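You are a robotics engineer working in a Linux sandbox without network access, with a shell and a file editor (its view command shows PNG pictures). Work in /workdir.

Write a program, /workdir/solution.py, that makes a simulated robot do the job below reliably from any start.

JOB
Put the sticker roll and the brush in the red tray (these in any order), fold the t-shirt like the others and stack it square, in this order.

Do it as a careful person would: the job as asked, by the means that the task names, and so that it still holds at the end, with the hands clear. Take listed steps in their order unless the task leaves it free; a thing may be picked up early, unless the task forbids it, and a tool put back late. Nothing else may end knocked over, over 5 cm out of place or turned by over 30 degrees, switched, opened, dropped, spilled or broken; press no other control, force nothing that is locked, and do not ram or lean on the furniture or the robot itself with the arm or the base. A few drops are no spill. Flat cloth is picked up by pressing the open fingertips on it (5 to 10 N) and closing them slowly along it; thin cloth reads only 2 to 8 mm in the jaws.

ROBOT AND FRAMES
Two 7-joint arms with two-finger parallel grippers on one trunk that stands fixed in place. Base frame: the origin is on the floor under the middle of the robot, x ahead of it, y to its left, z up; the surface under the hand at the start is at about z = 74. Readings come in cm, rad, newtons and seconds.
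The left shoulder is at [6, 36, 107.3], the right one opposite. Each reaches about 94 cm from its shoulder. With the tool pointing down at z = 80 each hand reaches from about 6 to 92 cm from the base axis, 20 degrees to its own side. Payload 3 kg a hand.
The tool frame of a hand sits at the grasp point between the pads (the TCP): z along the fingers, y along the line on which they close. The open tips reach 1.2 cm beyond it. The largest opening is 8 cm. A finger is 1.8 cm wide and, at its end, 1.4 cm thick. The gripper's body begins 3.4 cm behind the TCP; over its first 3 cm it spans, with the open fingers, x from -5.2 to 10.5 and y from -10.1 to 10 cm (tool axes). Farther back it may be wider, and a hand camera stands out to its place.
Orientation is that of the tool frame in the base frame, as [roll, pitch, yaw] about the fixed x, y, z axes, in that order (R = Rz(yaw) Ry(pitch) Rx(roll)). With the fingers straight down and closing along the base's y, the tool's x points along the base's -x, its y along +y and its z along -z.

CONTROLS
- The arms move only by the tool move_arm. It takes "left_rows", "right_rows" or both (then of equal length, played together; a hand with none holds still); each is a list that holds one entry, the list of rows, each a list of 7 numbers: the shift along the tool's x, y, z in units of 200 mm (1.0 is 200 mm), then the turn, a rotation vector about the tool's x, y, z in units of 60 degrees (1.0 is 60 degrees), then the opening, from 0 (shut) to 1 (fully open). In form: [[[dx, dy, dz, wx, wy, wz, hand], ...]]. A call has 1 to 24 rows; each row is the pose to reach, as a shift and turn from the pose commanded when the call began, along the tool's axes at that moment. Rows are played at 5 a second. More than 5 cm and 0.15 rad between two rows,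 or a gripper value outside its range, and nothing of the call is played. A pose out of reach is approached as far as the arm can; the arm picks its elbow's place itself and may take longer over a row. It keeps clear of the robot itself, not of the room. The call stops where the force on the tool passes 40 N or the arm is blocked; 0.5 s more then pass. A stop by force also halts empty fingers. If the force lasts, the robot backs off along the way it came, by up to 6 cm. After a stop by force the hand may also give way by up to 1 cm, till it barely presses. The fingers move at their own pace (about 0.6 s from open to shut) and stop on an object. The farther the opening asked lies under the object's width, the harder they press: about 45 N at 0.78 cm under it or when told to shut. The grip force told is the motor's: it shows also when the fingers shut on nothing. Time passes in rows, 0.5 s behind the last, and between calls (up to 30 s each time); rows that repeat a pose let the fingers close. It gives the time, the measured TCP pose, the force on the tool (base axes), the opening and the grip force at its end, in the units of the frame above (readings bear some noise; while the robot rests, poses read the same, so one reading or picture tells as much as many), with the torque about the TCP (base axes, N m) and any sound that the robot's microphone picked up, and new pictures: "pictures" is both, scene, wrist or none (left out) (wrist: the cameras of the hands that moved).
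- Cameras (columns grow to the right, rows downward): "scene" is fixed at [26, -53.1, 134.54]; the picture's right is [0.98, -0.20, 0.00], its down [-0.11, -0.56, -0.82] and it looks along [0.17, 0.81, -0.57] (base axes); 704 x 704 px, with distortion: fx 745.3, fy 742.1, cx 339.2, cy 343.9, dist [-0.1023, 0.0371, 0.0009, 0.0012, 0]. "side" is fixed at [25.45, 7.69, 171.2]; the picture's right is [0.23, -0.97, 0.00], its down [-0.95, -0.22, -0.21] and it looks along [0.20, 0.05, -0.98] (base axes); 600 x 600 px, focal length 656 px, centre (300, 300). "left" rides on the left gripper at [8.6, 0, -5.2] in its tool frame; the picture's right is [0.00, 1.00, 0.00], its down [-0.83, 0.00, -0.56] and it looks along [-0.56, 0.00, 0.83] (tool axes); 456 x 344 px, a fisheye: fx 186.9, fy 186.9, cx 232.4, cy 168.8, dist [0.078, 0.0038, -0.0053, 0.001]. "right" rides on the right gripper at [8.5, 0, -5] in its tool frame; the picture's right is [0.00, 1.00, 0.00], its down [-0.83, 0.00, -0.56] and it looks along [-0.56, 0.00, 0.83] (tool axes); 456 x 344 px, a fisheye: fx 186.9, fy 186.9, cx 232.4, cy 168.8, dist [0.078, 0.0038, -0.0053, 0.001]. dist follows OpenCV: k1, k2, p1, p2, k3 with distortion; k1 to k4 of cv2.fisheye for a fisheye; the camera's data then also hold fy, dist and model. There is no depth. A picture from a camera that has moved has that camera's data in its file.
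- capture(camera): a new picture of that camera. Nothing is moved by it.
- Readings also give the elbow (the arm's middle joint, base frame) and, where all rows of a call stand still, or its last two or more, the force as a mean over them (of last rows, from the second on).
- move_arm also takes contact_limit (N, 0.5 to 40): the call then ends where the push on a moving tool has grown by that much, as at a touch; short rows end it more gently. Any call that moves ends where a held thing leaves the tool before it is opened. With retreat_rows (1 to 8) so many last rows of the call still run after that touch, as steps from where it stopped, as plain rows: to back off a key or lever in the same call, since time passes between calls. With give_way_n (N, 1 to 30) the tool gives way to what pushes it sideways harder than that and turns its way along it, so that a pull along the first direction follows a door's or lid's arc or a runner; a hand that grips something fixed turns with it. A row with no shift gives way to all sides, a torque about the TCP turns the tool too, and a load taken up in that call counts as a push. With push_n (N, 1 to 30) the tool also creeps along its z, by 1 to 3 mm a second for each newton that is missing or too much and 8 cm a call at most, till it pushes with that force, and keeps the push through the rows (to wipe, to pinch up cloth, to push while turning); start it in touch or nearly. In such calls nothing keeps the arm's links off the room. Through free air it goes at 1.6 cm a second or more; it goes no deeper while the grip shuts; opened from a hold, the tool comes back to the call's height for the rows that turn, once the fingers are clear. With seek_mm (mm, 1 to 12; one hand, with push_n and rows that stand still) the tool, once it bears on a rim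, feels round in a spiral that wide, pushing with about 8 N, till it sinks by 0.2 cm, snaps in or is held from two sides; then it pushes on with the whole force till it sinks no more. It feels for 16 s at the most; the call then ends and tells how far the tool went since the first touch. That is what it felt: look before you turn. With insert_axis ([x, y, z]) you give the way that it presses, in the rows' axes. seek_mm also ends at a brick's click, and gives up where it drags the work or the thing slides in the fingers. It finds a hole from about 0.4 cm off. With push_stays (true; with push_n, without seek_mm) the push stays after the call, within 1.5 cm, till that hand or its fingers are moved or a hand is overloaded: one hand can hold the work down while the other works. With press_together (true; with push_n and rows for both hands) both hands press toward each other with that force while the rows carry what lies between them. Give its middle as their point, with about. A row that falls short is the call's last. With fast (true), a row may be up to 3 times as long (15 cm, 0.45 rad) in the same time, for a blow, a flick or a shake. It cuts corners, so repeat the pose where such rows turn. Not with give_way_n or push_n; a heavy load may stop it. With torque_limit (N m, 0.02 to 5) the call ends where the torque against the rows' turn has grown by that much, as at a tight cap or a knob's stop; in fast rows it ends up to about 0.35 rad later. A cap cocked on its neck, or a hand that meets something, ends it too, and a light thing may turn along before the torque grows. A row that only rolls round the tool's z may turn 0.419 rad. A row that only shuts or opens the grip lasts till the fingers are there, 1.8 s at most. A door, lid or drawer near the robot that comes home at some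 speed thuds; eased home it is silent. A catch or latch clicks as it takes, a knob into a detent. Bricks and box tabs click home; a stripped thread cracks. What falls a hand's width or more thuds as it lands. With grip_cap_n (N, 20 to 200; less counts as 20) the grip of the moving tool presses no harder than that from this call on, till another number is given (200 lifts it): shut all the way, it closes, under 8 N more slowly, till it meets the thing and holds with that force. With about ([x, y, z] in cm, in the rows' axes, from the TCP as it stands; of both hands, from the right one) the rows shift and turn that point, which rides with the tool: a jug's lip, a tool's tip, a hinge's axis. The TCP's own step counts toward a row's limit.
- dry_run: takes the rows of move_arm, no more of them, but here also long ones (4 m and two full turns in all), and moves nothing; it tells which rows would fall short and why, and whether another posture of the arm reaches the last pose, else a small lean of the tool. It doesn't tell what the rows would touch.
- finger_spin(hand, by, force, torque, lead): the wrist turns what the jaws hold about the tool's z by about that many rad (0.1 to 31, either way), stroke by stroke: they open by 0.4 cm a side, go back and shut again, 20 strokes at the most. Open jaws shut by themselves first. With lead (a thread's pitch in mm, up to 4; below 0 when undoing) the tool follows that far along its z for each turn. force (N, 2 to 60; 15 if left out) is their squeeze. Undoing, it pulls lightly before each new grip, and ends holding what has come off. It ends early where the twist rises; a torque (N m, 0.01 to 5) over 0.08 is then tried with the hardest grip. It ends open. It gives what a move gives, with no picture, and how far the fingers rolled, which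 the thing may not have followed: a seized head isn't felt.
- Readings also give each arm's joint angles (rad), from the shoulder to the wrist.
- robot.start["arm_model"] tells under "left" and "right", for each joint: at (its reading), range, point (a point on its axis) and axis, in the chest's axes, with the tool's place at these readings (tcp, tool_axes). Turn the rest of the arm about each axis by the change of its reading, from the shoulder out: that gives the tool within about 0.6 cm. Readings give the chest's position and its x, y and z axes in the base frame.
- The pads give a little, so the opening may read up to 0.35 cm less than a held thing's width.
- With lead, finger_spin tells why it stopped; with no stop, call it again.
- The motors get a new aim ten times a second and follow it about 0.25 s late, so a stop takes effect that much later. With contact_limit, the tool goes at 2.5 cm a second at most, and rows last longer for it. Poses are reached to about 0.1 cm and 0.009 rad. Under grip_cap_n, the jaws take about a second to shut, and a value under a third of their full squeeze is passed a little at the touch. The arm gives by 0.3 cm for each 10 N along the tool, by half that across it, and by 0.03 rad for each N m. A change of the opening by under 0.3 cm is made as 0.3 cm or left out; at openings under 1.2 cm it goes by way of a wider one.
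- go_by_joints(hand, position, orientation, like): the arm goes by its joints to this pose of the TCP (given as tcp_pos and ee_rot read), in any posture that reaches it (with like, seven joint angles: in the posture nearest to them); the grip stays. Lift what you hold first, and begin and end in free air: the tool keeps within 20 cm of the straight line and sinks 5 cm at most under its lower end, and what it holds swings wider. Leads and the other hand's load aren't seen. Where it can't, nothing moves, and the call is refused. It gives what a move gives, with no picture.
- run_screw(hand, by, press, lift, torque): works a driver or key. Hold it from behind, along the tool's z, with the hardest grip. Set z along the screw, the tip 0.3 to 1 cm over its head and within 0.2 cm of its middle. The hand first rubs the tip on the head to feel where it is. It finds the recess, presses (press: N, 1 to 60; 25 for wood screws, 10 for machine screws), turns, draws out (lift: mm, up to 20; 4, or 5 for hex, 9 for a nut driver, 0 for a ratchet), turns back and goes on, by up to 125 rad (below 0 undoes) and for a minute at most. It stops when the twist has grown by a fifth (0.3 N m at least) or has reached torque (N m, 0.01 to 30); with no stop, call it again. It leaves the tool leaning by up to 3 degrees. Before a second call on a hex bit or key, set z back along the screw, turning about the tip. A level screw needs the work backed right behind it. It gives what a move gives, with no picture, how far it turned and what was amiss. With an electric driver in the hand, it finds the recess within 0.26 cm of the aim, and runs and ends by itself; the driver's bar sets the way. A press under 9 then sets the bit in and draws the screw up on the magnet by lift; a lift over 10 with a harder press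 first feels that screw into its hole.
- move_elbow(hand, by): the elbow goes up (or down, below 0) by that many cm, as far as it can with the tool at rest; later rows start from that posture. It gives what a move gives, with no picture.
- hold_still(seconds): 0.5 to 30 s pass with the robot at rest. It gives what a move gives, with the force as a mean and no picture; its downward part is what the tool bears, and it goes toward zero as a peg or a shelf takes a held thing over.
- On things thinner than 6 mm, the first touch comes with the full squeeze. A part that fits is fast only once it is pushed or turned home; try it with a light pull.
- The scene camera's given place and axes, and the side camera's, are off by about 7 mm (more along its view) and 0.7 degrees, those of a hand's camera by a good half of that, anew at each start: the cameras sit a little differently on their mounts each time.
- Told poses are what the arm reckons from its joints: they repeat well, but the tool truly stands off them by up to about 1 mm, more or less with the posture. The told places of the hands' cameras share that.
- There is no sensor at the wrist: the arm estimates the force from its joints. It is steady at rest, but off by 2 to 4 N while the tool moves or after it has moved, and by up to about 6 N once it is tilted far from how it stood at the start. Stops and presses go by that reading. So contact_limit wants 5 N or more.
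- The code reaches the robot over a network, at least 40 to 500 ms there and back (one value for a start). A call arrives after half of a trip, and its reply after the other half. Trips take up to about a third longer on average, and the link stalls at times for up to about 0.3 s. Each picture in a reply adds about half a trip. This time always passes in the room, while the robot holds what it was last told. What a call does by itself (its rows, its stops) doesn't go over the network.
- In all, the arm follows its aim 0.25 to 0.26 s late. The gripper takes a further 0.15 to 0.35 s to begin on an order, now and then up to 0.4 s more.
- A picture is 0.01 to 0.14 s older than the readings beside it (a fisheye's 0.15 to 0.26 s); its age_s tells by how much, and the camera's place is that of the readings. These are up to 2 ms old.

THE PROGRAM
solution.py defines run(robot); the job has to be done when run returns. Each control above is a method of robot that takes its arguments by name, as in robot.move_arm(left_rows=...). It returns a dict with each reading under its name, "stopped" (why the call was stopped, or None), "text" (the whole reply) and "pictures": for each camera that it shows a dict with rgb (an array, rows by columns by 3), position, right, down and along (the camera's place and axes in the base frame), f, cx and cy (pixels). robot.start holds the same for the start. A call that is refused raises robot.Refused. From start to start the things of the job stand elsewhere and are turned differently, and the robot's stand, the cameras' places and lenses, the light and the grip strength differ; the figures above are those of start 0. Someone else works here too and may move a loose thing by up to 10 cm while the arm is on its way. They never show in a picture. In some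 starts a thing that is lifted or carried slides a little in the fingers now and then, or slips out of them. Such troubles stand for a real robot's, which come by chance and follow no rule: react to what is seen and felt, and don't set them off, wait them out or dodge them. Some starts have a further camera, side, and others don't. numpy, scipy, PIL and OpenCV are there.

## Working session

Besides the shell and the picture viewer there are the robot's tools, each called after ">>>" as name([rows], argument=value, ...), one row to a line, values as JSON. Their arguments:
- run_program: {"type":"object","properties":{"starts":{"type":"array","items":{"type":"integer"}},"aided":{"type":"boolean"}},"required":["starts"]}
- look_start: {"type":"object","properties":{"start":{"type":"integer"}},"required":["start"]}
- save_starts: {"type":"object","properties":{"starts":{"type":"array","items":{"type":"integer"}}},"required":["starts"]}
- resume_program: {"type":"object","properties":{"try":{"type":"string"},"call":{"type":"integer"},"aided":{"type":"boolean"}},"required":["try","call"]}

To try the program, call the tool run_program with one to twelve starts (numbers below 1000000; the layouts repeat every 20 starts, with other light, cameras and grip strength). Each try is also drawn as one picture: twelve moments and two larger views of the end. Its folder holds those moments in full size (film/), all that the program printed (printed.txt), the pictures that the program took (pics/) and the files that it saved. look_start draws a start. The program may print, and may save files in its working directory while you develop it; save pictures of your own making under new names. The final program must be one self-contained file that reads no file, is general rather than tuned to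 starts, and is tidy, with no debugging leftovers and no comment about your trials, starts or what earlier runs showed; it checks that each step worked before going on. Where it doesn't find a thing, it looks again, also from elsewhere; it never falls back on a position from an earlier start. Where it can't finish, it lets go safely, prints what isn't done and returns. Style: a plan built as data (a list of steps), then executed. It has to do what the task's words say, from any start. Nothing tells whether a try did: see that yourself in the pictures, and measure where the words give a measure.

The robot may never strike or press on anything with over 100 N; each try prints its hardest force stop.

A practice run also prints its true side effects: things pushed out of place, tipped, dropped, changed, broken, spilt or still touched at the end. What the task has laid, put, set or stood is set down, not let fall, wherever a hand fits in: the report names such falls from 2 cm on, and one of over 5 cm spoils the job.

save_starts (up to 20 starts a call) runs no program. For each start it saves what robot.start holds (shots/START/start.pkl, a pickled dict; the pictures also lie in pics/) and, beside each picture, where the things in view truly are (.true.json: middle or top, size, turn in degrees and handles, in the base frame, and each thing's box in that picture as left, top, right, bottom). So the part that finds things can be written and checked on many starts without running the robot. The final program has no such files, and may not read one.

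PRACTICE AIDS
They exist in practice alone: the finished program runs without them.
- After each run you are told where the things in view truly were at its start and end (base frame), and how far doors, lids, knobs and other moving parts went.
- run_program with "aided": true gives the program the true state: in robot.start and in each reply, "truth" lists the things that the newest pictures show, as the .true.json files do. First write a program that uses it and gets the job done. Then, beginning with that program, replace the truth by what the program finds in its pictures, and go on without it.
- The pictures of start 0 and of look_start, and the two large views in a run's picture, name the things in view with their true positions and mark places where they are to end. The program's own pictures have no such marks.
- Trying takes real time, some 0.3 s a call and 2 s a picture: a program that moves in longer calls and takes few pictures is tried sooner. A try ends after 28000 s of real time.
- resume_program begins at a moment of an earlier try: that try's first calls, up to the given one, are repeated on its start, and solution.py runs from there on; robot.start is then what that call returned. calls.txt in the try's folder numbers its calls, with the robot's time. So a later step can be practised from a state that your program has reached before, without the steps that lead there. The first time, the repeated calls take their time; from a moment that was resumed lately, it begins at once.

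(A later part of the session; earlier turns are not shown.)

```bash
cd /workdir; python3 -c "
import pickle,json,glob,numpy as np
from PIL import Image
for s in range(20):
    d=pickle.load(open(f'shots/{s}/start.pkl','rb'))
    print('==',s,list(d['pictures']),d['left_tcp_pos'],d['right_tcp_pos'],d['left_ee_rot'],d['right_ee_rot'],d['chest position'],d['pictures']['scene']['position'])
    seen={}
    for f in glob.glob(f'shots/{s}/pics/*.true.json'):
        t=json.load(open(f))
        t=t if isinstance(t,list) else t.get('things',t)
        for o in t:
            o=dict(o); o.pop('box',None)
            seen[json.dumps(o)]=1
    for k in sorted(seen): print('   ',k)
" | head -230
```

```text
== 0 ['scene', 'right', 'left', 'side'] [39.73, 36.31, 99.66] [54.83, -12.23, 99.05] [-3.141, 0.003, -3.142] [-3.142, 0.0, -3.142] [0.0, -0.0, 107.3] [ 26.   -53.1  134.54]
    {"name": "brush", "centre": [54.4, 41.2, 75.2], "size": [8.5, 3.4, 2.4], "yaw": -155.0, "tilt": 0, "foot_top_z": [74.0, 76.4]}
    {"name": "folded teal t-shirt", "centre": [42.7, -47.9, 77.1], "size": [21.5, 24.4, 2.1], "yaw": -90.0, "tilt": 0, "foot_top_z": [76.1, 78.1]}
    {"name": "folded teal t-shirt", "centre": [43.6, -47.6, 75.0], "size": [21.5, 24.4, 2.1], "yaw": -92.0, "tilt": 0, "foot_top_z": [73.8, 76.2]}
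    {"name": "red tray", "centre": [38.0, 28.0, 75.5], "size": [17.0, 12.0, 3.0], "yaw": -90.0, "tilt": 0, "foot_top_z": [74.0, 77.0]}
    {"name": "red tray", "top": [38.0, 28.0, 74.4], "size": [15.6, 10.6], "yaw": 90.0}
    {"name": "sticker roll", "centre": [52.0, 18.7, 75.5], "size": [5.2, 5.2, 3.0], "yaw": 73.0, "tilt": 0, "foot_top_z": [74.0, 77.0]}
    {"name": "teal t-shirt", "centre": [55.9, -8.0, 74.2], "corners": [[29.9, 10.2, 74.3], [29.9, -26.2, 74.2], [68.6, -35.4, 74.3], [68.6, 19.5, 74.3]], "top_z": 74.8, "own_corners": [[29.9, -26.2, 74.2], [29.9, 10.2, 74.3], [68.6, 19.5, 74.3], [68.6, -35.4, 74.3]], "lies_open": 1.0, "neck": [78.3, -8.0, 74.2]}
== 1 ['scene', 'right', 'left', 'side'] [60.4, 29.94, 105.51] [63.42, -25.79, 103.34] [-3.142, 0.0, -3.142] [3.141, -0.002, 3.142] [0.02, -0.0, 107.31] [ 38.57 -51.37 153.81]
    {"name": "box lid", "centre": [91.0, 29.0, 84.2], "size": [31.9, 19.9, 3.6], "yaw": -86.0, "tilt": 0, "foot_top_z": [82.4, 86.0]}
    {"name": "brush", "centre": [59.5, 21.5, 75.2], "size": [8.5, 3.4, 2.4], "yaw": -55.0, "tilt": 0, "foot_top_z": [74.0, 76.4]}
    {"name": "red tray", "centre": [43.0, 13.0, 75.5], "size": [17.0, 12.0, 3.0], "yaw": -90.0, "tilt": 0, "foot_top_z": [74.0, 77.0]}
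    {"name": "red tray", "top": [43.0, 13.0, 74.4], "size": [15.6, 10.6], "yaw": 90.0}
    {"name": "shoe box", "centre": [91.0, 29.0, 79.8], "size": [31.1, 19.1, 11.6], "yaw": -86.0, "tilt": 0, "foot_top_z": [74.0, 85.6]}
    {"name": "sticker roll", "centre": [58.7, 4.5, 75.5], "size": [5.2, 5.2, 3.0], "yaw": 97.0, "tilt": 0, "foot_top_z": [74.0, 77.0]}
    {"name": "teal t-shirt", "centre": [60.9, -23.0, 74.2], "corners": [[34.9, -4.8, 74.3], [34.9, -41.2, 74.2], [73.6, -50.5, 74.3], [73.6, 4.5, 74.3]], "top_z": 74.8, "own_corners": [[34.9, -41.2, 74.2], [34.9, -4.8, 74.3], [73.6, 4.5, 74.3], [73.6, -50.5, 74.3]], "lies_open": 1.0, "neck": [83.3, -23.0, 74.2]}
== 2 ['scene', 'right', 'left', 'side'] [56.42, 16.91, 104.92] [60.51, -24.28, 99.2] [3.142, 0.0, -3.142] [-3.142, 0.0, 3.141] [-0.01, -0.0, 107.3] [ -1.75 -84.87 152.66]
    {"name": "box lid", "centre": [91.0, 29.0, 84.2], "size": [31.9, 19.9, 3.6], "yaw": -86.0, "tilt": 0, "foot_top_z": [82.4, 86.0]}
    {"name": "brush", "centre": [64.0, 18.9, 75.2], "size": [8.5, 3.4, 2.4], "yaw": 26.0, "tilt": 0, "foot_top_z": [74.0, 76.4]}
    {"name": "red tray", "centre": [43.0, 13.0, 75.5], "size": [17.0, 12.0, 3.0], "yaw": -90.0, "tilt": 0, "foot_top_z": [74.0, 77.0]}
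    {"name": "red tray", "top": [43.0, 13.0, 74.4], "size": [15.6, 10.6], "yaw": 90.0}
    {"name": "sticker roll", "centre": [59.9, 9.0, 75.5], "size": [5.2, 5.2, 3.0], "yaw": 88.0, "tilt": 0, "foot_top_z": [74.0, 77.0]}
    {"name": "teal t-shirt", "centre": [60.9, -23.0, 74.2], "corners": [[34.9, -4.8, 74.3], [34.9, -41.2, 74.2], [73.6, -50.5, 74.3], [73.6, 4.5, 74.3]], "top_z": 74.8, "own_corners": [[34.9, -41.2, 74.2], [34.9, -4.8, 74.3], [73.6, 4.5, 74.3], [73.6, -50.5, 74.3]], "lies_open": 1.0, "neck": [83.3, -23.0, 74.2]}
== 3 ['scene', 'right', 'left', 'side'] [45.76, 27.32, 100.2] [53.59, -18.14, 104.24] [-3.141, 0.0, 3.142] [3.141, 0.0, -3.141] [0.01, 0.02, 107.3] [ 84.4  -36.32 147.86]
    {"name": "brush", "centre": [74.8, 15.4, 75.2], "size": [8.5, 3.4, 2.4], "yaw": -83.0, "tilt": 0, "foot_top_z": [74.0, 76.4]}
    {"name": "folded teal t-shirt", "centre": [46.3, -50.6, 77.1], "size": [21.5, 24.4, 2.1], "yaw": -92.0, "tilt": 0, "foot_top_z": [76.1, 78.1]}
    {"name": "folded teal t-shirt", "centre": [47.2, -50.4, 75.0], "size": [21.5, 24.4, 2.1], "yaw": -94.0, "tilt": 0, "foot_top_z": [73.8, 76.2]}
    {"name": "red tray", "centre": [43.0, 18.0, 75.5], "size": [17.0, 12.0, 3.0], "yaw": -90.0, "tilt": 0, "foot_top_z": [74.0, 77.0]}
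    {"name": "red tray", "top": [43.0, 18.0, 74.4], "size": [15.6, 10.6], "yaw": 90.0}
    {"name": "sticker roll", "centre": [58.1, 14.9, 75.5], "size": [5.2, 5.2, 3.0], "yaw": 82.0, "tilt": 0, "foot_top_z": [74.0, 77.0]}
    {"name": "teal t-shirt", "centre": [60.9, -18.0, 74.2], "corners": [[34.9, 0.2, 74.3], [34.9, -36.2, 74.2], [73.6, -45.5, 74.3], [73.6, 9.5, 74.3]], "top_z": 74.8, "own_corners": [[34.9, -36.2, 74.2], [34.9, 0.2, 74.3], [73.6, 9.5, 74.3], [73.6, -45.5, 74.3]], "lies_open": 1.0, "neck": [83.3, -18.0, 74.2]}
== 4 ['scene', 'right', 'left', 'side'] [60.22, 25.19, 103.65] [51.42, -24.11, 103.2] [3.141, -0.002, 3.142] [-3.141, 0.0, 3.141] [-0.02, -0.04, 107.3] [ 70.26 -62.14 129.46]
    {"name": "box lid", "centre": [91.0, 29.0, 84.2], "size": [31.9, 19.9, 3.6], "yaw": -86.0, "tilt": 0, "foot_top_z": [82.4, 86.0]}
    {"name": "brush", "centre": [59.9, 25.4, 75.2], "size": [8.5, 3.4, 2.4], "yaw": 149.0, "tilt": 0, "foot_top_z": [74.0, 76.4]}
    {"name": "red tray", "centre": [43.0, 13.0, 75.5], "size": [17.0, 12.0, 3.0], "yaw": -90.0, "tilt": 0, "foot_top_z": [74.0, 77.0]}
    {"name": "red tray", "top": [43.0, 13.0, 74.4], "size": [15.6, 10.6], "yaw": 90.0}
    {"name": "shoe box", "centre": [91.0, 29.0, 79.8], "size": [31.1, 19.1, 11.6], "yaw": -86.0, "tilt": 0, "foot_top_z": [74.0, 85.6]}
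    {"name": "sticker roll", "centre": [56.6, 7.9, 75.5], "size": [5.2, 5.2, 3.0], "yaw": 106.0, "tilt": 0, "foot_top_z": [74.0, 77.0]}
    {"name": "teal t-shirt", "centre": [60.9, -23.0, 74.2], "corners": [[34.9, -4.8, 74.3], [34.9, -41.2, 74.2], [73.6, -50.5, 74.3], [73.6, 4.5, 74.3]], "top_z": 74.8, "own_corners": [[34.9, -41.2, 74.2], [34.9, -4.8, 74.3], [73.6, 4.5, 74.3], [73.6, -50.5, 74.3]], "lies_open": 1.0, "neck": [83.3, -23.0, 74.2]}
== 5 ['scene', 'right', 'left', 'side'] [64.83, 25.8, 106.7] [46.62, -21.38, 107.75] [3.141, 0.002, -3.141] [-3.142, 0.0, -3.14] [-0.01, -0.01, 107.29] [ 84.85 -34.42 150.28]
    {"name": "box lid", "centre": [86.0, 29.0, 84.2], "size": [31.9, 19.9, 3.6], "yaw": -86.0, "tilt": 0, "foot_top_z": [82.4, 86.0]}
    {"name": "brush", "centre": [53.2, 7.6, 75.2], "size": [8.5, 3.4, 2.4], "yaw": 74.0, "tilt": 0, "foot_top_z": [74.0, 76.4]}
    {"name": "red tray", "centre": [38.0, 13.0, 75.5], "size": [17.0, 12.0, 3.0], "yaw": -90.0, "tilt": 0, "foot_top_z": [74.0, 77.0]}
    {"name": "red tray", "top": [38.0, 13.0, 74.4], "size": [15.6, 10.6], "yaw": 90.0}
    {"name": "shoe box", "centre": [86.0, 29.0, 79.8], "size": [31.1, 19.1, 11.6], "yaw": -86.0, "tilt": 0, "foot_top_z": [74.0, 85.6]}
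    {"name": "sticker roll", "centre": [65.5, 8.5, 75.5], "size": [5.2, 5.2, 3.0], "yaw": -83.0, "tilt": 0, "foot_top_z": [74.0, 77.0]}
    {"name": "teal t-shirt", "centre": [55.9, -23.0, 74.2], "corners": [[29.9, -4.8, 74.3], [29.9, -41.2, 74.2], [68.6, -50.5, 74.3], [68.6, 4.5, 74.3]], "top_z": 74.8, "own_corners": [[29.9, -41.2, 74.2], [29.9, -4.8, 74.3], [68.6, 4.5, 74.3], [68.6, -50.5, 74.3]], "lies_open": 1.0, "neck": [78.3, -23.0, 74.2]}
== 6 ['scene', 'right', 'left', 'side'] [48.3, 30.45, 103.34] [56.62, -9.86, 104.17] [-3.142, -0.002, -3.141] [-3.14, 0.002, -3.14] [0.01, 0.02, 107.3] [ 83.13 -29.03 145.67]
    {"name": "box lid", "centre": [86.0, 44.0, 84.2], "size": [31.9, 19.9, 3.6], "yaw": -86.0, "tilt": 0, "foot_top_z": [82.4, 86.0]}
    {"name": "brush", "centre": [62.7, 35.1, 75.2], "size": [8.5, 3.4, 2.4], "yaw": -139.0, "tilt": 0, "foot_top_z": [74.0, 76.4]}
    {"name": "red tray", "centre": [38.0, 28.0, 75.5], "size": [17.0, 12.0, 3.0], "yaw": -90.0, "tilt": 0, "foot_top_z": [74.0, 77.0]}
    {"name": "red tray", "top": [38.0, 28.0, 74.4], "size": [15.6, 10.6], "yaw": 90.0}
    {"name": "sticker roll", "centre": [53.6, 15.4, 75.5], "size": [5.2, 5.2, 3.0], "yaw": 80.0, "tilt": 0, "foot_top_z": [74.0, 77.0]}
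    {"name": "teal t-shirt", "centre": [55.9, -8.0, 74.2], "corners": [[29.9, 10.2, 74.3], [29.9, -26.2, 74.2], [68.6, -35.4, 74.3], [68.6, 19.5, 74.3]], "top_z": 74.8, "own_corners": [[29.9, -26.2, 74.2], [29.9, 10.2, 74.3], [68.6, 19.5, 74.3], [68.6, -35.4, 74.3]], "lies_open": 1.0, "neck": [78.3, -8.0, 74.2]}
== 7 ['scene', 'right', 'left', 'side'] [41.41, 30.79, 102.16] [60.81, -16.76, 100.6] [-3.141, 0.0, -3.141] [-3.141, 0.0, -3.142] [0.01, -0.0, 107.29] [ 15.48 -58.07 131.36]
    {"name": "brush", "centre": [65.0, 30.4, 75.2], "size": [8.5, 3.4, 2.4], "yaw": 111.0, "tilt": 0, "foot_top_z": [74.0, 76.4]}
    {"name": "red tray", "centre": [38.0, 23.0, 75.5], "size": [17.0, 12.0, 3.0], "yaw": -90.0, "tilt": 0, "foot_top_z": [74.0, 77.0]}
    {"name": "red tray", "top": [38.0, 23.0, 74.4], "size": [15.6, 10.6], "yaw": 90.0}
    {"name": "sticker roll", "centre": [60.5, 18.6, 75.5], "size": [5.2, 5.2, 3.0], "yaw": -51.0, "tilt": 0, "foot_top_z": [74.0, 77.0]}
    {"name": "teal t-shirt", "centre": [55.9, -13.0, 74.2], "corners": [[29.9, 5.2, 74.3], [29.9, -31.2, 74.2], [68.6, -40.5, 74.3], [68.6, 14.5, 74.3]], "top_z": 74.8, "own_corners": [[29.9, -31.2, 74.2], [29.9, 5.2, 74.3], [68.6, 14.5, 74.3], [68.6, -40.5, 74.3]], "lies_open": 1.0, "neck": [78.3, -13.0, 74.2]}
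== 8 ['scene', 'right', 'left', 'side'] [55.22, 36.83, 102.23] [65.45, -23.71, 99.37] [3.14, 0.0, 3.141] [-3.142, 0.002, 3.142] [-0.01, 0.0, 107.3] [ 87.02  31.78 156.86]
    {"name": "box lid", "centre": [91.0, 34.0, 84.2], "size": [31.9, 19.9, 3.6], "yaw": -86.0, "tilt": 0, "foot_top_z": [82.4, 86.0]}
    {"name": "brush", "centre": [65.8, 30.6, 75.2], "size": [8.5, 3.4, 2.4], "yaw": -131.0, "tilt": 0, "foot_top_z": [74.0, 76.4]}
    {"name": "folded teal t-shirt", "centre": [53.6, -58.3, 77.1], "size": [21.5, 24.4, 2.1], "yaw": -87.0, "tilt": 0, "foot_top_z": [76.1, 78.1]}
    {"name": "folded teal t-shirt", "centre": [54.6, -57.6, 75.0], "size": [21.5, 24.4, 2.1], "yaw": -89.0, "tilt": 0, "foot_top_z": [73.8, 76.2]}
    {"name": "red tray", "centre": [43.0, 18.0, 75.5], "size": [17.0, 12.0, 3.0], "yaw": -90.0, "tilt": 0, "foot_top_z": [74.0, 77.0]}
    {"name": "red tray", "top": [43.0, 18.0, 74.4], "size": [15.6, 10.6], "yaw": 90.0}
    {"name": "shoe box", "centre": [91.0, 34.0, 79.8], "size": [31.1, 19.1, 11.6], "yaw": -86.0, "tilt": 0, "foot_top_z": [74.0, 85.6]}
    {"name": "sticker roll", "centre": [64.2, 17.0, 75.5], "size": [5.2, 5.2, 3.0], "yaw": 45.0, "tilt": 0, "foot_top_z": [74.0, 77.0]}
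    {"name": "teal t-shirt", "centre": [60.9, -18.0, 74.2], "corners": [[34.9, 0.2, 74.3], [34.9, -36.2, 74.2], [73.6, -45.4, 74.3], [73.6, 9.5, 74.3]], "top_z": 74.8, "own_corners": [[34.9, -36.2, 74.2], [34.9, 0.2, 74.3], [73.6, 9.5, 74.3], [73.6, -45.4, 74.3]], "lies_open": 1.0, "neck": [83.3, -18.0, 74.2]}
== 9 ['scene', 'right', 'left', 'side'] [51.48, 28.81, 107.44] [67.22, -18.33, 105.92] [-3.14, -0.002, -3.14] [-3.142, 0.0, 3.142] [0.01, -0.02, 107.29] [ 28.9  -67.34 133.18]
    {"name": "box lid", "centre": [81.0, 34.0, 84.2], "size": [31.9, 19.9, 3.6], "yaw": -86.0, "tilt": 0, "foot_top_z": [82.4, 86.0]}
    {"name": "brush", "centre": [55.9, 21.9, 75.2], "size": [8.5, 3.4, 2.4], "yaw": 162.0, "tilt": 0, "foot_top_z": [74.0, 76.4]}
    {"name": "red tray", "centre": [33.0, 18.0, 75.5], "size": [17.0, 12.0, 3.0], "yaw": -90.0, "tilt": 0, "foot_top_z": [74.0, 77.0]}
    {"name": "red tray", "top": [33.0, 18.0, 74.4], "size": [15.6, 10.6], "yaw": 90.0}
    {"name": "shoe box", "centre": [81.0, 34.0, 79.8], "size": [31.1, 19.1, 11.6], "yaw": -86.0, "tilt": 0, "foot_top_z": [74.0, 85.6]}
    {"name": "sticker roll", "centre": [36.0, 33.6, 75.5], "size": [5.2, 5.2, 3.0], "yaw": 97.0, "tilt": 0, "foot_top_z": [74.0, 77.0]}
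    {"name": "teal t-shirt", "centre": [50.9, -18.0, 74.2], "corners": [[24.9, 0.2, 74.3], [24.9, -36.2, 74.2], [63.6, -45.4, 74.3], [63.6, 9.5, 74.3]], "top_z": 74.8, "own_corners": [[24.9, -36.2, 74.2], [24.9, 0.2, 74.3], [63.6, 9.5, 74.3], [63.6, -45.4, 74.3]], "lies_open": 1.0, "neck": [73.3, -18.0, 74.2]}
== 10 ['scene', 'right', 'left', 'side'] [40.97, 35.9, 98.33] [60.52, -3.11, 106.47] [3.141, 0.0, -3.138] [-3.141, 0.0, -3.141] [0.0, 0.02, 107.31] [ 84.82  43.29 154.68]
    {"name": "brush", "centre": [63.7, 34.6, 75.2], "size": [8.5, 3.4, 2.4], "yaw": 157.0, "tilt": 0, "foot_top_z": [74.0, 76.4]}
    {"name": "red tray", "centre": [48.8, 38.5, 75.5], "size": [17.0, 12.0, 3.0], "yaw": -101.0, "tilt": 0, "foot_top_z": [74.0, 77.0]}
    {"name": "red tray", "top": [48.8, 38.5, 74.4], "size": [15.6, 10.6], "yaw": 79.0}
    {"name": "sticker roll", "centre": [42.2, 23.0, 75.5], "size": [5.2, 5.2, 3.0], "yaw": 29.0, "tilt": 0, "foot_top_z": [74.0, 77.0]}
    {"name": "teal t-shirt", "centre": [60.9, -8.0, 74.2], "corners": [[34.9, 10.2, 74.3], [34.9, -26.2, 74.2], [73.6, -35.5, 74.3], [73.6, 19.5, 74.3]], "top_z": 74.8, "own_corners": [[34.9, -26.2, 74.2], [34.9, 10.2, 74.3], [73.6, 19.5, 74.3], [73.6, -35.5, 74.3]], "lies_open": 1.0, "neck": [83.3, -8.0, 74.2]}
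== 11 ['scene', 'right', 'left', 'side'] [50.3, 27.52, 99.88] [53.35, -14.34, 97.22] [-3.141, 0.002, -3.141] [-3.141, 0.0, -3.14] [0.0, -0.0, 107.29] [ 11.33 -79.57 158.89]
    {"name": "box lid", "centre": [81.0, 39.0, 84.2], "size": [31.9, 19.9, 3.6], "yaw": -86.0, "tilt": 0, "foot_top_z": [82.4, 86.0]}
    {"name": "brush", "centre": [48.0, 24.9, 75.2], "size": [8.5, 3.4, 2.4], "yaw": -17.0, "tilt": 0, "foot_top_z": [74.0, 76.4]}
    {"name": "red tray", "centre": [33.0, 23.0, 75.5], "size": [17.0, 12.0, 3.0], "yaw": -90.0, "tilt": 0, "foot_top_z": [74.0, 77.0]}
    {"name": "red tray", "top": [33.0, 23.0, 74.4], "size": [15.6, 10.6], "yaw": 90.0}
    {"name": "shoe box", "centre": [81.0, 39.0, 79.8], "size": [31.1, 19.1, 11.6], "yaw": -86.0, "tilt": 0, "foot_top_z": [74.0, 85.6]}
    {"name": "sticker roll", "centre": [51.6, 15.4, 75.5], "size": [5.2, 5.2, 3.0], "yaw": 71.0, "tilt": 0, "foot_top_z": [74.0, 77.0]}
    {"name": "teal t-shirt", "centre": [50.9, -13.0, 74.2], "corners": [[24.9, 5.2, 74.3], [24.9, -31.2, 74.2], [63.6, -40.4, 74.3], [63.6, 14.5, 74.3]], "top_z": 74.8, "own_corners": [[24.9, -31.2, 74.2], [24.9, 5.2, 74.3], [63.6, 14.5, 74.3], [63.6, -40.4, 74.3]], "lies_open": 1.0, "neck": [73.3, -13.0, 74.2]}
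== 12 ['scene', 'right', 'left', 'side'] [59.54, 25.44, 104.76] [61.07, -29.01, 103.07] [-3.142, 0.0, 3.142] [-3.141, 0.0, -3.14] [0.0, 0.02, 107.3] [ 28.   -64.16 147.46]
    {"name": "box lid", "centre": [81.0, 29.0, 84.2], "size": [31.9, 19.9, 3.6], "yaw": -86.0, "tilt": 0, "foot_top_z": [82.4, 86.0]}
    {"name": "brush", "centre": [46.0, 20.5, 75.2], "size": [8.5, 3.4, 2.4], "yaw": -118.0, "tilt": 0, "foot_top_z": [74.0, 76.4]}
    {"name": "red tray", "centre": [33.0, 13.0, 75.5], "size": [17.0, 12.0, 3.0], "yaw": -90.0, "tilt": 0, "foot_top_z": [74.0, 77.0]}
    {"name": "red tray", "top": [33.0, 13.0, 74.4], "size": [15.6, 10.6], "yaw": 90.0}
    {"name": "shoe box", "centre": [81.0, 29.0, 79.8], "size": [31.1, 19.1, 11.6], "yaw": -86.0, "tilt": 0, "foot_top_z": [74.0, 85.6]}
    {"name": "sticker roll", "centre": [51.1, 10.7, 75.5], "size": [5.2, 5.2, 3.0], "yaw": 172.0, "tilt": 0, "foot_top_z": [74.0, 77.0]}
    {"name": "teal t-shirt", "centre": [50.9, -23.0, 74.2], "corners": [[24.9, -4.8, 74.3], [24.9, -41.2, 74.2], [63.6, -50.4, 74.3], [63.6, 4.5, 74.3]], "top_z": 74.8, "own_corners": [[24.9, -41.2, 74.2], [24.9, -4.8, 74.3], [63.6, 4.5, 74.3], [63.6, -50.4, 74.3]], "lies_open": 1.0, "neck": [73.3, -23.0, 74.2]}
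== 13 ['scene', 'right', 'left', 'side'] [55.52, 35.15, 105.6] [54.22, -14.37, 98.34] [3.141, 0.002, 3.141] [3.142, 0.0, -3.14] [-0.01, -0.01, 107.3] [  28.13 -127.31  165.56]
    {"name": "box lid", "centre": [81.0, 39.0, 84.2], "size": [31.9, 19.9, 3.6], "yaw": -86.0, "tilt": 0, "foot_top_z": [82.4, 86.0]}
    {"name": "brush", "centre": [49.6, 35.6, 75.2], "size": [8.5, 3.4, 2.4], "yaw": 87.0, "tilt": 0, "foot_top_z": [74.0, 76.4]}
    {"name": "red tray", "centre": [33.0, 23.0, 75.5], "size": [17.0, 12.0, 3.0], "yaw": -90.0, "tilt": 0, "foot_top_z": [74.0, 77.0]}
    {"name": "red tray", "top": [33.0, 23.0, 74.4], "size": [15.6, 10.6], "yaw": 90.0}
    {"name": "shoe box", "centre": [81.0, 39.0, 79.8], "size": [31.1, 19.1, 11.6], "yaw": -86.0, "tilt": 0, "foot_top_z": [74.0, 85.6]}
    {"name": "sticker roll", "centre": [49.3, 17.8, 75.5], "size": [5.2, 5.2, 3.0], "yaw": 119.0, "tilt": 0, "foot_top_z": [74.0, 77.0]}
    {"name": "teal t-shirt", "centre": [50.9, -13.0, 74.2], "corners": [[24.9, 5.2, 74.3], [24.9, -31.2, 74.2], [63.6, -40.4, 74.3], [63.6, 14.5, 74.3]], "top_z": 74.8, "own_corners": [[24.9, -31.2, 74.2], [24.9, 5.2, 74.3], [63.6, 14.5, 74.3], [63.6, -40.4, 74.3]], "lies_open": 1.0, "neck": [73.3, -13.0, 74.2]}
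== 14 ['scene', 'right', 'left', 'side'] [61.9, 21.16, 102.75] [51.89, -19.23, 98.88] [3.142, 0.0, -3.14] [-3.141, 0.0, -3.14] [-0.0, 0.01, 107.29] [ 18.96 -65.98 128.64]
    {"name": "box lid", "centre": [81.0, 29.0, 84.2], "size": [31.9, 19.9, 3.6], "yaw": -86.0, "tilt": 0, "foot_top_z": [82.4, 86.0]}
    {"name": "brush", "centre": [52.8, 9.6, 75.2], "size": [8.5, 3.4, 2.4], "yaw": 4.0, "tilt": 0, "foot_top_z": [74.0, 76.4]}
    {"name": "red tray", "centre": [36.5, 17.7, 75.5], "size": [17.0, 12.0, 3.0], "yaw": -178.0, "tilt": 0, "foot_top_z": [74.0, 77.0]}
    {"name": "red tray", "top": [36.5, 17.7, 74.4], "size": [15.6, 10.6], "yaw": 2.0}
    {"name": "shoe box", "centre": [81.0, 29.0, 79.8], "size": [31.1, 19.1, 11.6], "yaw": -86.0, "tilt": 0, "foot_top_z": [74.0, 85.6]}
    {"name": "sticker roll", "centre": [62.6, 15.5, 75.5], "size": [5.2, 5.2, 3.0], "yaw": -146.0, "tilt": 0, "foot_top_z": [74.0, 77.0]}
    {"name": "teal t-shirt", "centre": [50.9, -23.0, 74.2], "corners": [[24.9, -4.8, 74.3], [24.9, -41.2, 74.2], [63.6, -50.4, 74.3], [63.6, 4.5, 74.3]], "top_z": 74.8, "own_corners": [[24.9, -41.2, 74.2], [24.9, -4.8, 74.3], [63.6, 4.5, 74.3], [63.6, -50.4, 74.3]], "lies_open": 1.0, "neck": [73.3, -23.0, 74.2]}
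== 15 ['scene', 'right', 'left', 'side'] [60.51, 31.62, 103.07] [51.72, -13.67, 107.42] [-3.141, 0.0, -3.14] [-3.142, 0.001, -3.141] [0.0, -0.01, 107.31] [ 34.64 -60.47 142.73]
    {"name": "box lid", "centre": [81.0, 34.0, 84.2], "size": [31.9, 19.9, 3.6], "yaw": -86.0, "tilt": 0, "foot_top_z": [82.4, 86.0]}
    {"name": "brush", "centre": [49.1, 23.6, 75.2], "size": [8.5, 3.4, 2.4], "yaw": -79.0, "tilt": 0, "foot_top_z": [74.0, 76.4]}
    {"name": "red tray", "centre": [33.0, 18.0, 75.5], "size": [17.0, 12.0, 3.0], "yaw": -90.0, "tilt": 0, "foot_top_z": [74.0, 77.0]}
    {"name": "red tray", "top": [33.0, 18.0, 74.4], "size": [15.6, 10.6], "yaw": 90.0}
    {"name": "shoe box", "centre": [81.0, 34.0, 79.8], "size": [31.1, 19.1, 11.6], "yaw": -86.0, "tilt": 0, "foot_top_z": [74.0, 85.6]}
    {"name": "sticker roll", "centre": [51.8, 13.8, 75.5], "size": [5.2, 5.2, 3.0], "yaw": 76.0, "tilt": 0, "foot_top_z": [74.0, 77.0]}
    {"name": "teal t-shirt", "centre": [50.9, -18.0, 74.2], "corners": [[24.9, 0.2, 74.3], [24.9, -36.2, 74.2], [63.6, -45.4, 74.3], [63.6, 9.5, 74.3]], "top_z": 74.8, "own_corners": [[24.9, -36.2, 74.2], [24.9, 0.2, 74.3], [63.6, 9.5, 74.3], [63.6, -45.4, 74.3]], "lies_open": 1.0, "neck": [73.3, -18.0, 74.2]}
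== 16 ['scene', 'right', 'left', 'side'] [63.53, 26.89, 104.9] [59.38, -30.12, 97.61] [-3.142, 0.0, -3.142] [3.141, 0.0, -3.142] [-0.02, 0.01, 107.27] [ 17.87 -61.85 140.34]
    {"name": "box lid", "centre": [91.0, 29.0, 84.2], "size": [31.9, 19.9, 3.6], "yaw": -86.0, "tilt": 0, "foot_top_z": [82.4, 86.0]}
    {"name": "brush", "centre": [64.2, 23.7, 75.2], "size": [8.5, 3.4, 2.4], "yaw": 21.0, "tilt": 0, "foot_top_z": [74.0, 76.4]}
    {"name": "folded teal t-shirt", "centre": [50.8, -65.0, 77.1], "size": [21.5, 24.4, 2.1], "yaw": -64.0, "tilt": 0, "foot_top_z": [76.1, 78.1]}
    {"name": "folded teal t-shirt", "centre": [51.5, -64.2, 75.0], "size": [21.5, 24.4, 2.1], "yaw": -66.0, "tilt": 0, "foot_top_z": [73.8, 76.2]}
    {"name": "red tray", "centre": [43.0, 13.0, 75.5], "size": [17.0, 12.0, 3.0], "yaw": -90.0, "tilt": 0, "foot_top_z": [74.0, 77.0]}
    {"name": "red tray", "top": [43.0, 13.0, 74.4], "size": [15.6, 10.6], "yaw": 90.0}
    {"name": "shoe box", "centre": [91.0, 29.0, 79.8], "size": [31.1, 19.1, 11.6], "yaw": -86.0, "tilt": 0, "foot_top_z": [74.0, 85.6]}
    {"name": "sticker roll", "centre": [55.2, 2.1, 75.5], "size": [5.2, 5.2, 3.0], "yaw": 109.0, "tilt": 0, "foot_top_z": [74.0, 77.0]}
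    {"name": "teal t-shirt", "centre": [60.9, -23.0, 74.2], "corners": [[34.9, -4.8, 74.3], [34.9, -41.2, 74.2], [73.6, -50.4, 74.3], [73.6, 4.5, 74.3]], "top_z": 74.8, "own_corners": [[34.9, -41.2, 74.2], [34.9, -4.8, 74.3], [73.6, 4.5, 74.3], [73.6, -50.4, 74.3]], "lies_open": 1.0, "neck": [83.3, -23.0, 74.2]}
== 17 ['scene', 'right', 'left', 'side'] [53.44, 36.15, 99.16] [63.78, -23.25, 97.9] [3.142, 0.0, 3.141] [3.14, 0.0, 3.141] [0.02, 0.01, 107.31] [ 21.4  -59.46 133.97]
    {"name": "box lid", "centre": [91.0, 39.0, 84.2], "size": [31.9, 19.9, 3.6], "yaw": -86.0, "tilt": 0, "foot_top_z": [82.4, 86.0]}
    {"name": "brush", "centre": [62.5, 25.3, 75.2], "size": [8.5, 3.4, 2.4], "yaw": 26.0, "tilt": 0, "foot_top_z": [74.0, 76.4]}
    {"name": "folded teal t-shirt", "centre": [57.2, -55.8, 77.1], "size": [21.5, 24.4, 2.1], "yaw": -66.0, "tilt": 0, "foot_top_z": [76.1, 78.1]}
    {"name": "folded teal t-shirt", "centre": [57.9, -54.9, 75.0], "size": [21.5, 24.4, 2.1], "yaw": -68.0, "tilt": 0, "foot_top_z": [73.8, 76.2]}
    {"name": "red tray", "centre": [43.0, 23.0, 75.5], "size": [17.0, 12.0, 3.0], "yaw": -90.0, "tilt": 0, "foot_top_z": [74.0, 77.0]}
    {"name": "red tray", "top": [43.0, 23.0, 74.4], "size": [15.6, 10.6], "yaw": 90.0}
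    {"name": "shoe box", "centre": [91.0, 39.0, 79.8], "size": [31.1, 19.1, 11.6], "yaw": -86.0, "tilt": 0, "foot_top_z": [74.0, 85.6]}
    {"name": "sticker roll", "centre": [60.1, 15.4, 75.5], "size": [5.2, 5.2, 3.0], "yaw": 63.0, "tilt": 0, "foot_top_z": [74.0, 77.0]}
    {"name": "teal t-shirt", "centre": [60.9, -13.0, 74.2], "corners": [[34.9, 5.2, 74.3], [34.9, -31.2, 74.2], [73.6, -40.4, 74.3], [73.6, 14.5, 74.3]], "top_z": 74.8, "own_corners": [[34.9, -31.2, 74.2], [34.9, 5.2, 74.3], [73.6, 14.5, 74.3], [73.6, -40.4, 74.3]], "lies_open": 1.0, "neck": [83.3, -13.0, 74.2]}
== 18 ['scene', 'right', 'left', 'side'] [60.83, 29.6, 106.15] [54.57, -29.4, 101.91] [-3.142, 0.0, 3.141] [3.142, 0.002, -3.141] [-0.0, -0.0, 107.31] [ 10.57 -64.02 135.59]
    {"name": "box lid", "centre": [91.0, 29.0, 84.2], "size": [31.9, 19.9, 3.6], "yaw": -86.0, "tilt": 0, "foot_top_z": [82.4, 86.0]}
    {"name": "brush", "centre": [56.7, 21.5, 75.2], "size": [8.5, 3.4, 2.4], "yaw": -14.0, "tilt": 0, "foot_top_z": [74.0, 76.4]}
    {"name": "folded teal t-shirt", "centre": [52.2, -63.1, 77.1], "size": [21.5, 24.4, 2.1], "yaw": -97.0, "tilt": 0, "foot_top_z": [76.1, 78.1]}
    {"name": "folded teal t-shirt", "centre": [53.1, -63.5, 75.0], "size": [21.5, 24.4, 2.1], "yaw": -100.0, "tilt": 0, "foot_top_z": [73.8, 76.2]}
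    {"name": "red tray", "centre": [43.0, 13.0, 75.5], "size": [17.0, 12.0, 3.0], "yaw": -90.0, "tilt": 0, "foot_top_z": [74.0, 77.0]}
    {"name": "red tray", "top": [43.0, 13.0, 74.4], "size": [15.6, 10.6], "yaw": 90.0}
    {"name": "shoe box", "centre": [91.0, 29.0, 79.8], "size": [31.1, 19.1, 11.6], "yaw": -86.0, "tilt": 0, "foot_top_z": [74.0, 85.6]}
    {"name": "sticker roll", "centre": [58.7, 12.9, 75.5], "size": [5.2, 5.2, 3.0], "yaw": -162.0, "tilt": 0, "foot_top_z": [74.0, 77.0]}
    {"name": "teal t-shirt", "centre": [60.9, -23.0, 74.2], "corners": [[34.9, -4.8, 74.3], [34.9, -41.2, 74.2], [73.6, -50.5, 74.3], [73.6, 4.5, 74.3]], "top_z": 74.8, "own_corners": [[34.9, -41.2, 74.2], [34.9, -4.8, 74.3], [73.6, 4.5, 74.3], [73.6, -50.5, 74.3]], "lies_open": 1.0, "neck": [83.3, -23.0, 74.2]}
== 19 ['scene', 'right', 'left', 'side'] [56.7, 39.31, 107.44] [47.86, -7.69, 100.49] [-3.142, 0.0, 3.141] [-3.142, -0.002, -3.14] [-0.01, -0.0, 107.3] [ 80.37 -20.21 154.45]
    {"name": "box lid", "centre": [81.0, 39.0, 84.2], "size": [31.9, 19.9, 3.6], "yaw": -86.0, "tilt": 0, "foot_top_z": [82.4, 86.0]}
    {"name": "brush", "centre": [60.6, 23.5, 75.2], "size": [8.5, 3.4, 2.4], "yaw": 156.0, "tilt": 0, "foot_top_z": [74.0, 76.4]}
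    {"name": "red tray", "centre": [33.0, 23.0, 75.5], "size": [17.0, 12.0, 3.0], "yaw": -90.0, "tilt": 0, "foot_top_z": [74.0, 77.0]}
    {"name": "red tray", "top": [33.0, 23.0, 74.4], "size": [15.6, 10.6], "yaw": 90.0}
    {"name": "shoe box", "centre": [81.0, 39.0, 79.8], "size": [31.1, 19.1, 11.6], "yaw": -86.0, "tilt": 0, "foot_top_z": [74.0, 85.6]}
    {"name": "sticker roll", "centre": [49.4, 16.4, 75.5], "size": [5.2, 5.2, 3.0], "yaw": 40.0, "tilt": 0, "foot_top_z": [74.0, 77.0]}
    {"name": "teal t-shirt", "centre": [50.9, -13.0, 74.2], "corners": [[24.9, 5.2, 74.3], [24.9, -31.2, 74.2], [63.6, -40.4, 74.3], [63.6, 14.5, 74.3]], "top_z": 74.8, "own_corners": [[24.9, -31.2, 74.2], [24.9, 5.2, 74.3], [63.6, 14.5, 74.3], [63.6, -40.4, 74.3]], "lies_open": 1.0, "neck": [73.3, -13.0, 74.2]}
```

```bash
cd /workdir; mkdir -p v; python3 -c "
from PIL import Image
for cam,w,h in (('side',380,380),('scene',380,380),('right',380,287)):
    M=Image.new('RGB',(5*w,4*h))
    for s in range(20):
        M.paste(Image.open(f'shots/{s}/pics/000_{cam}.png').resize((w,h)),((s%5)*w,(s//5)*h))
    M.save(f'v/all_{cam}.jpg',quality=88)
"
```

```text
(no output)
```

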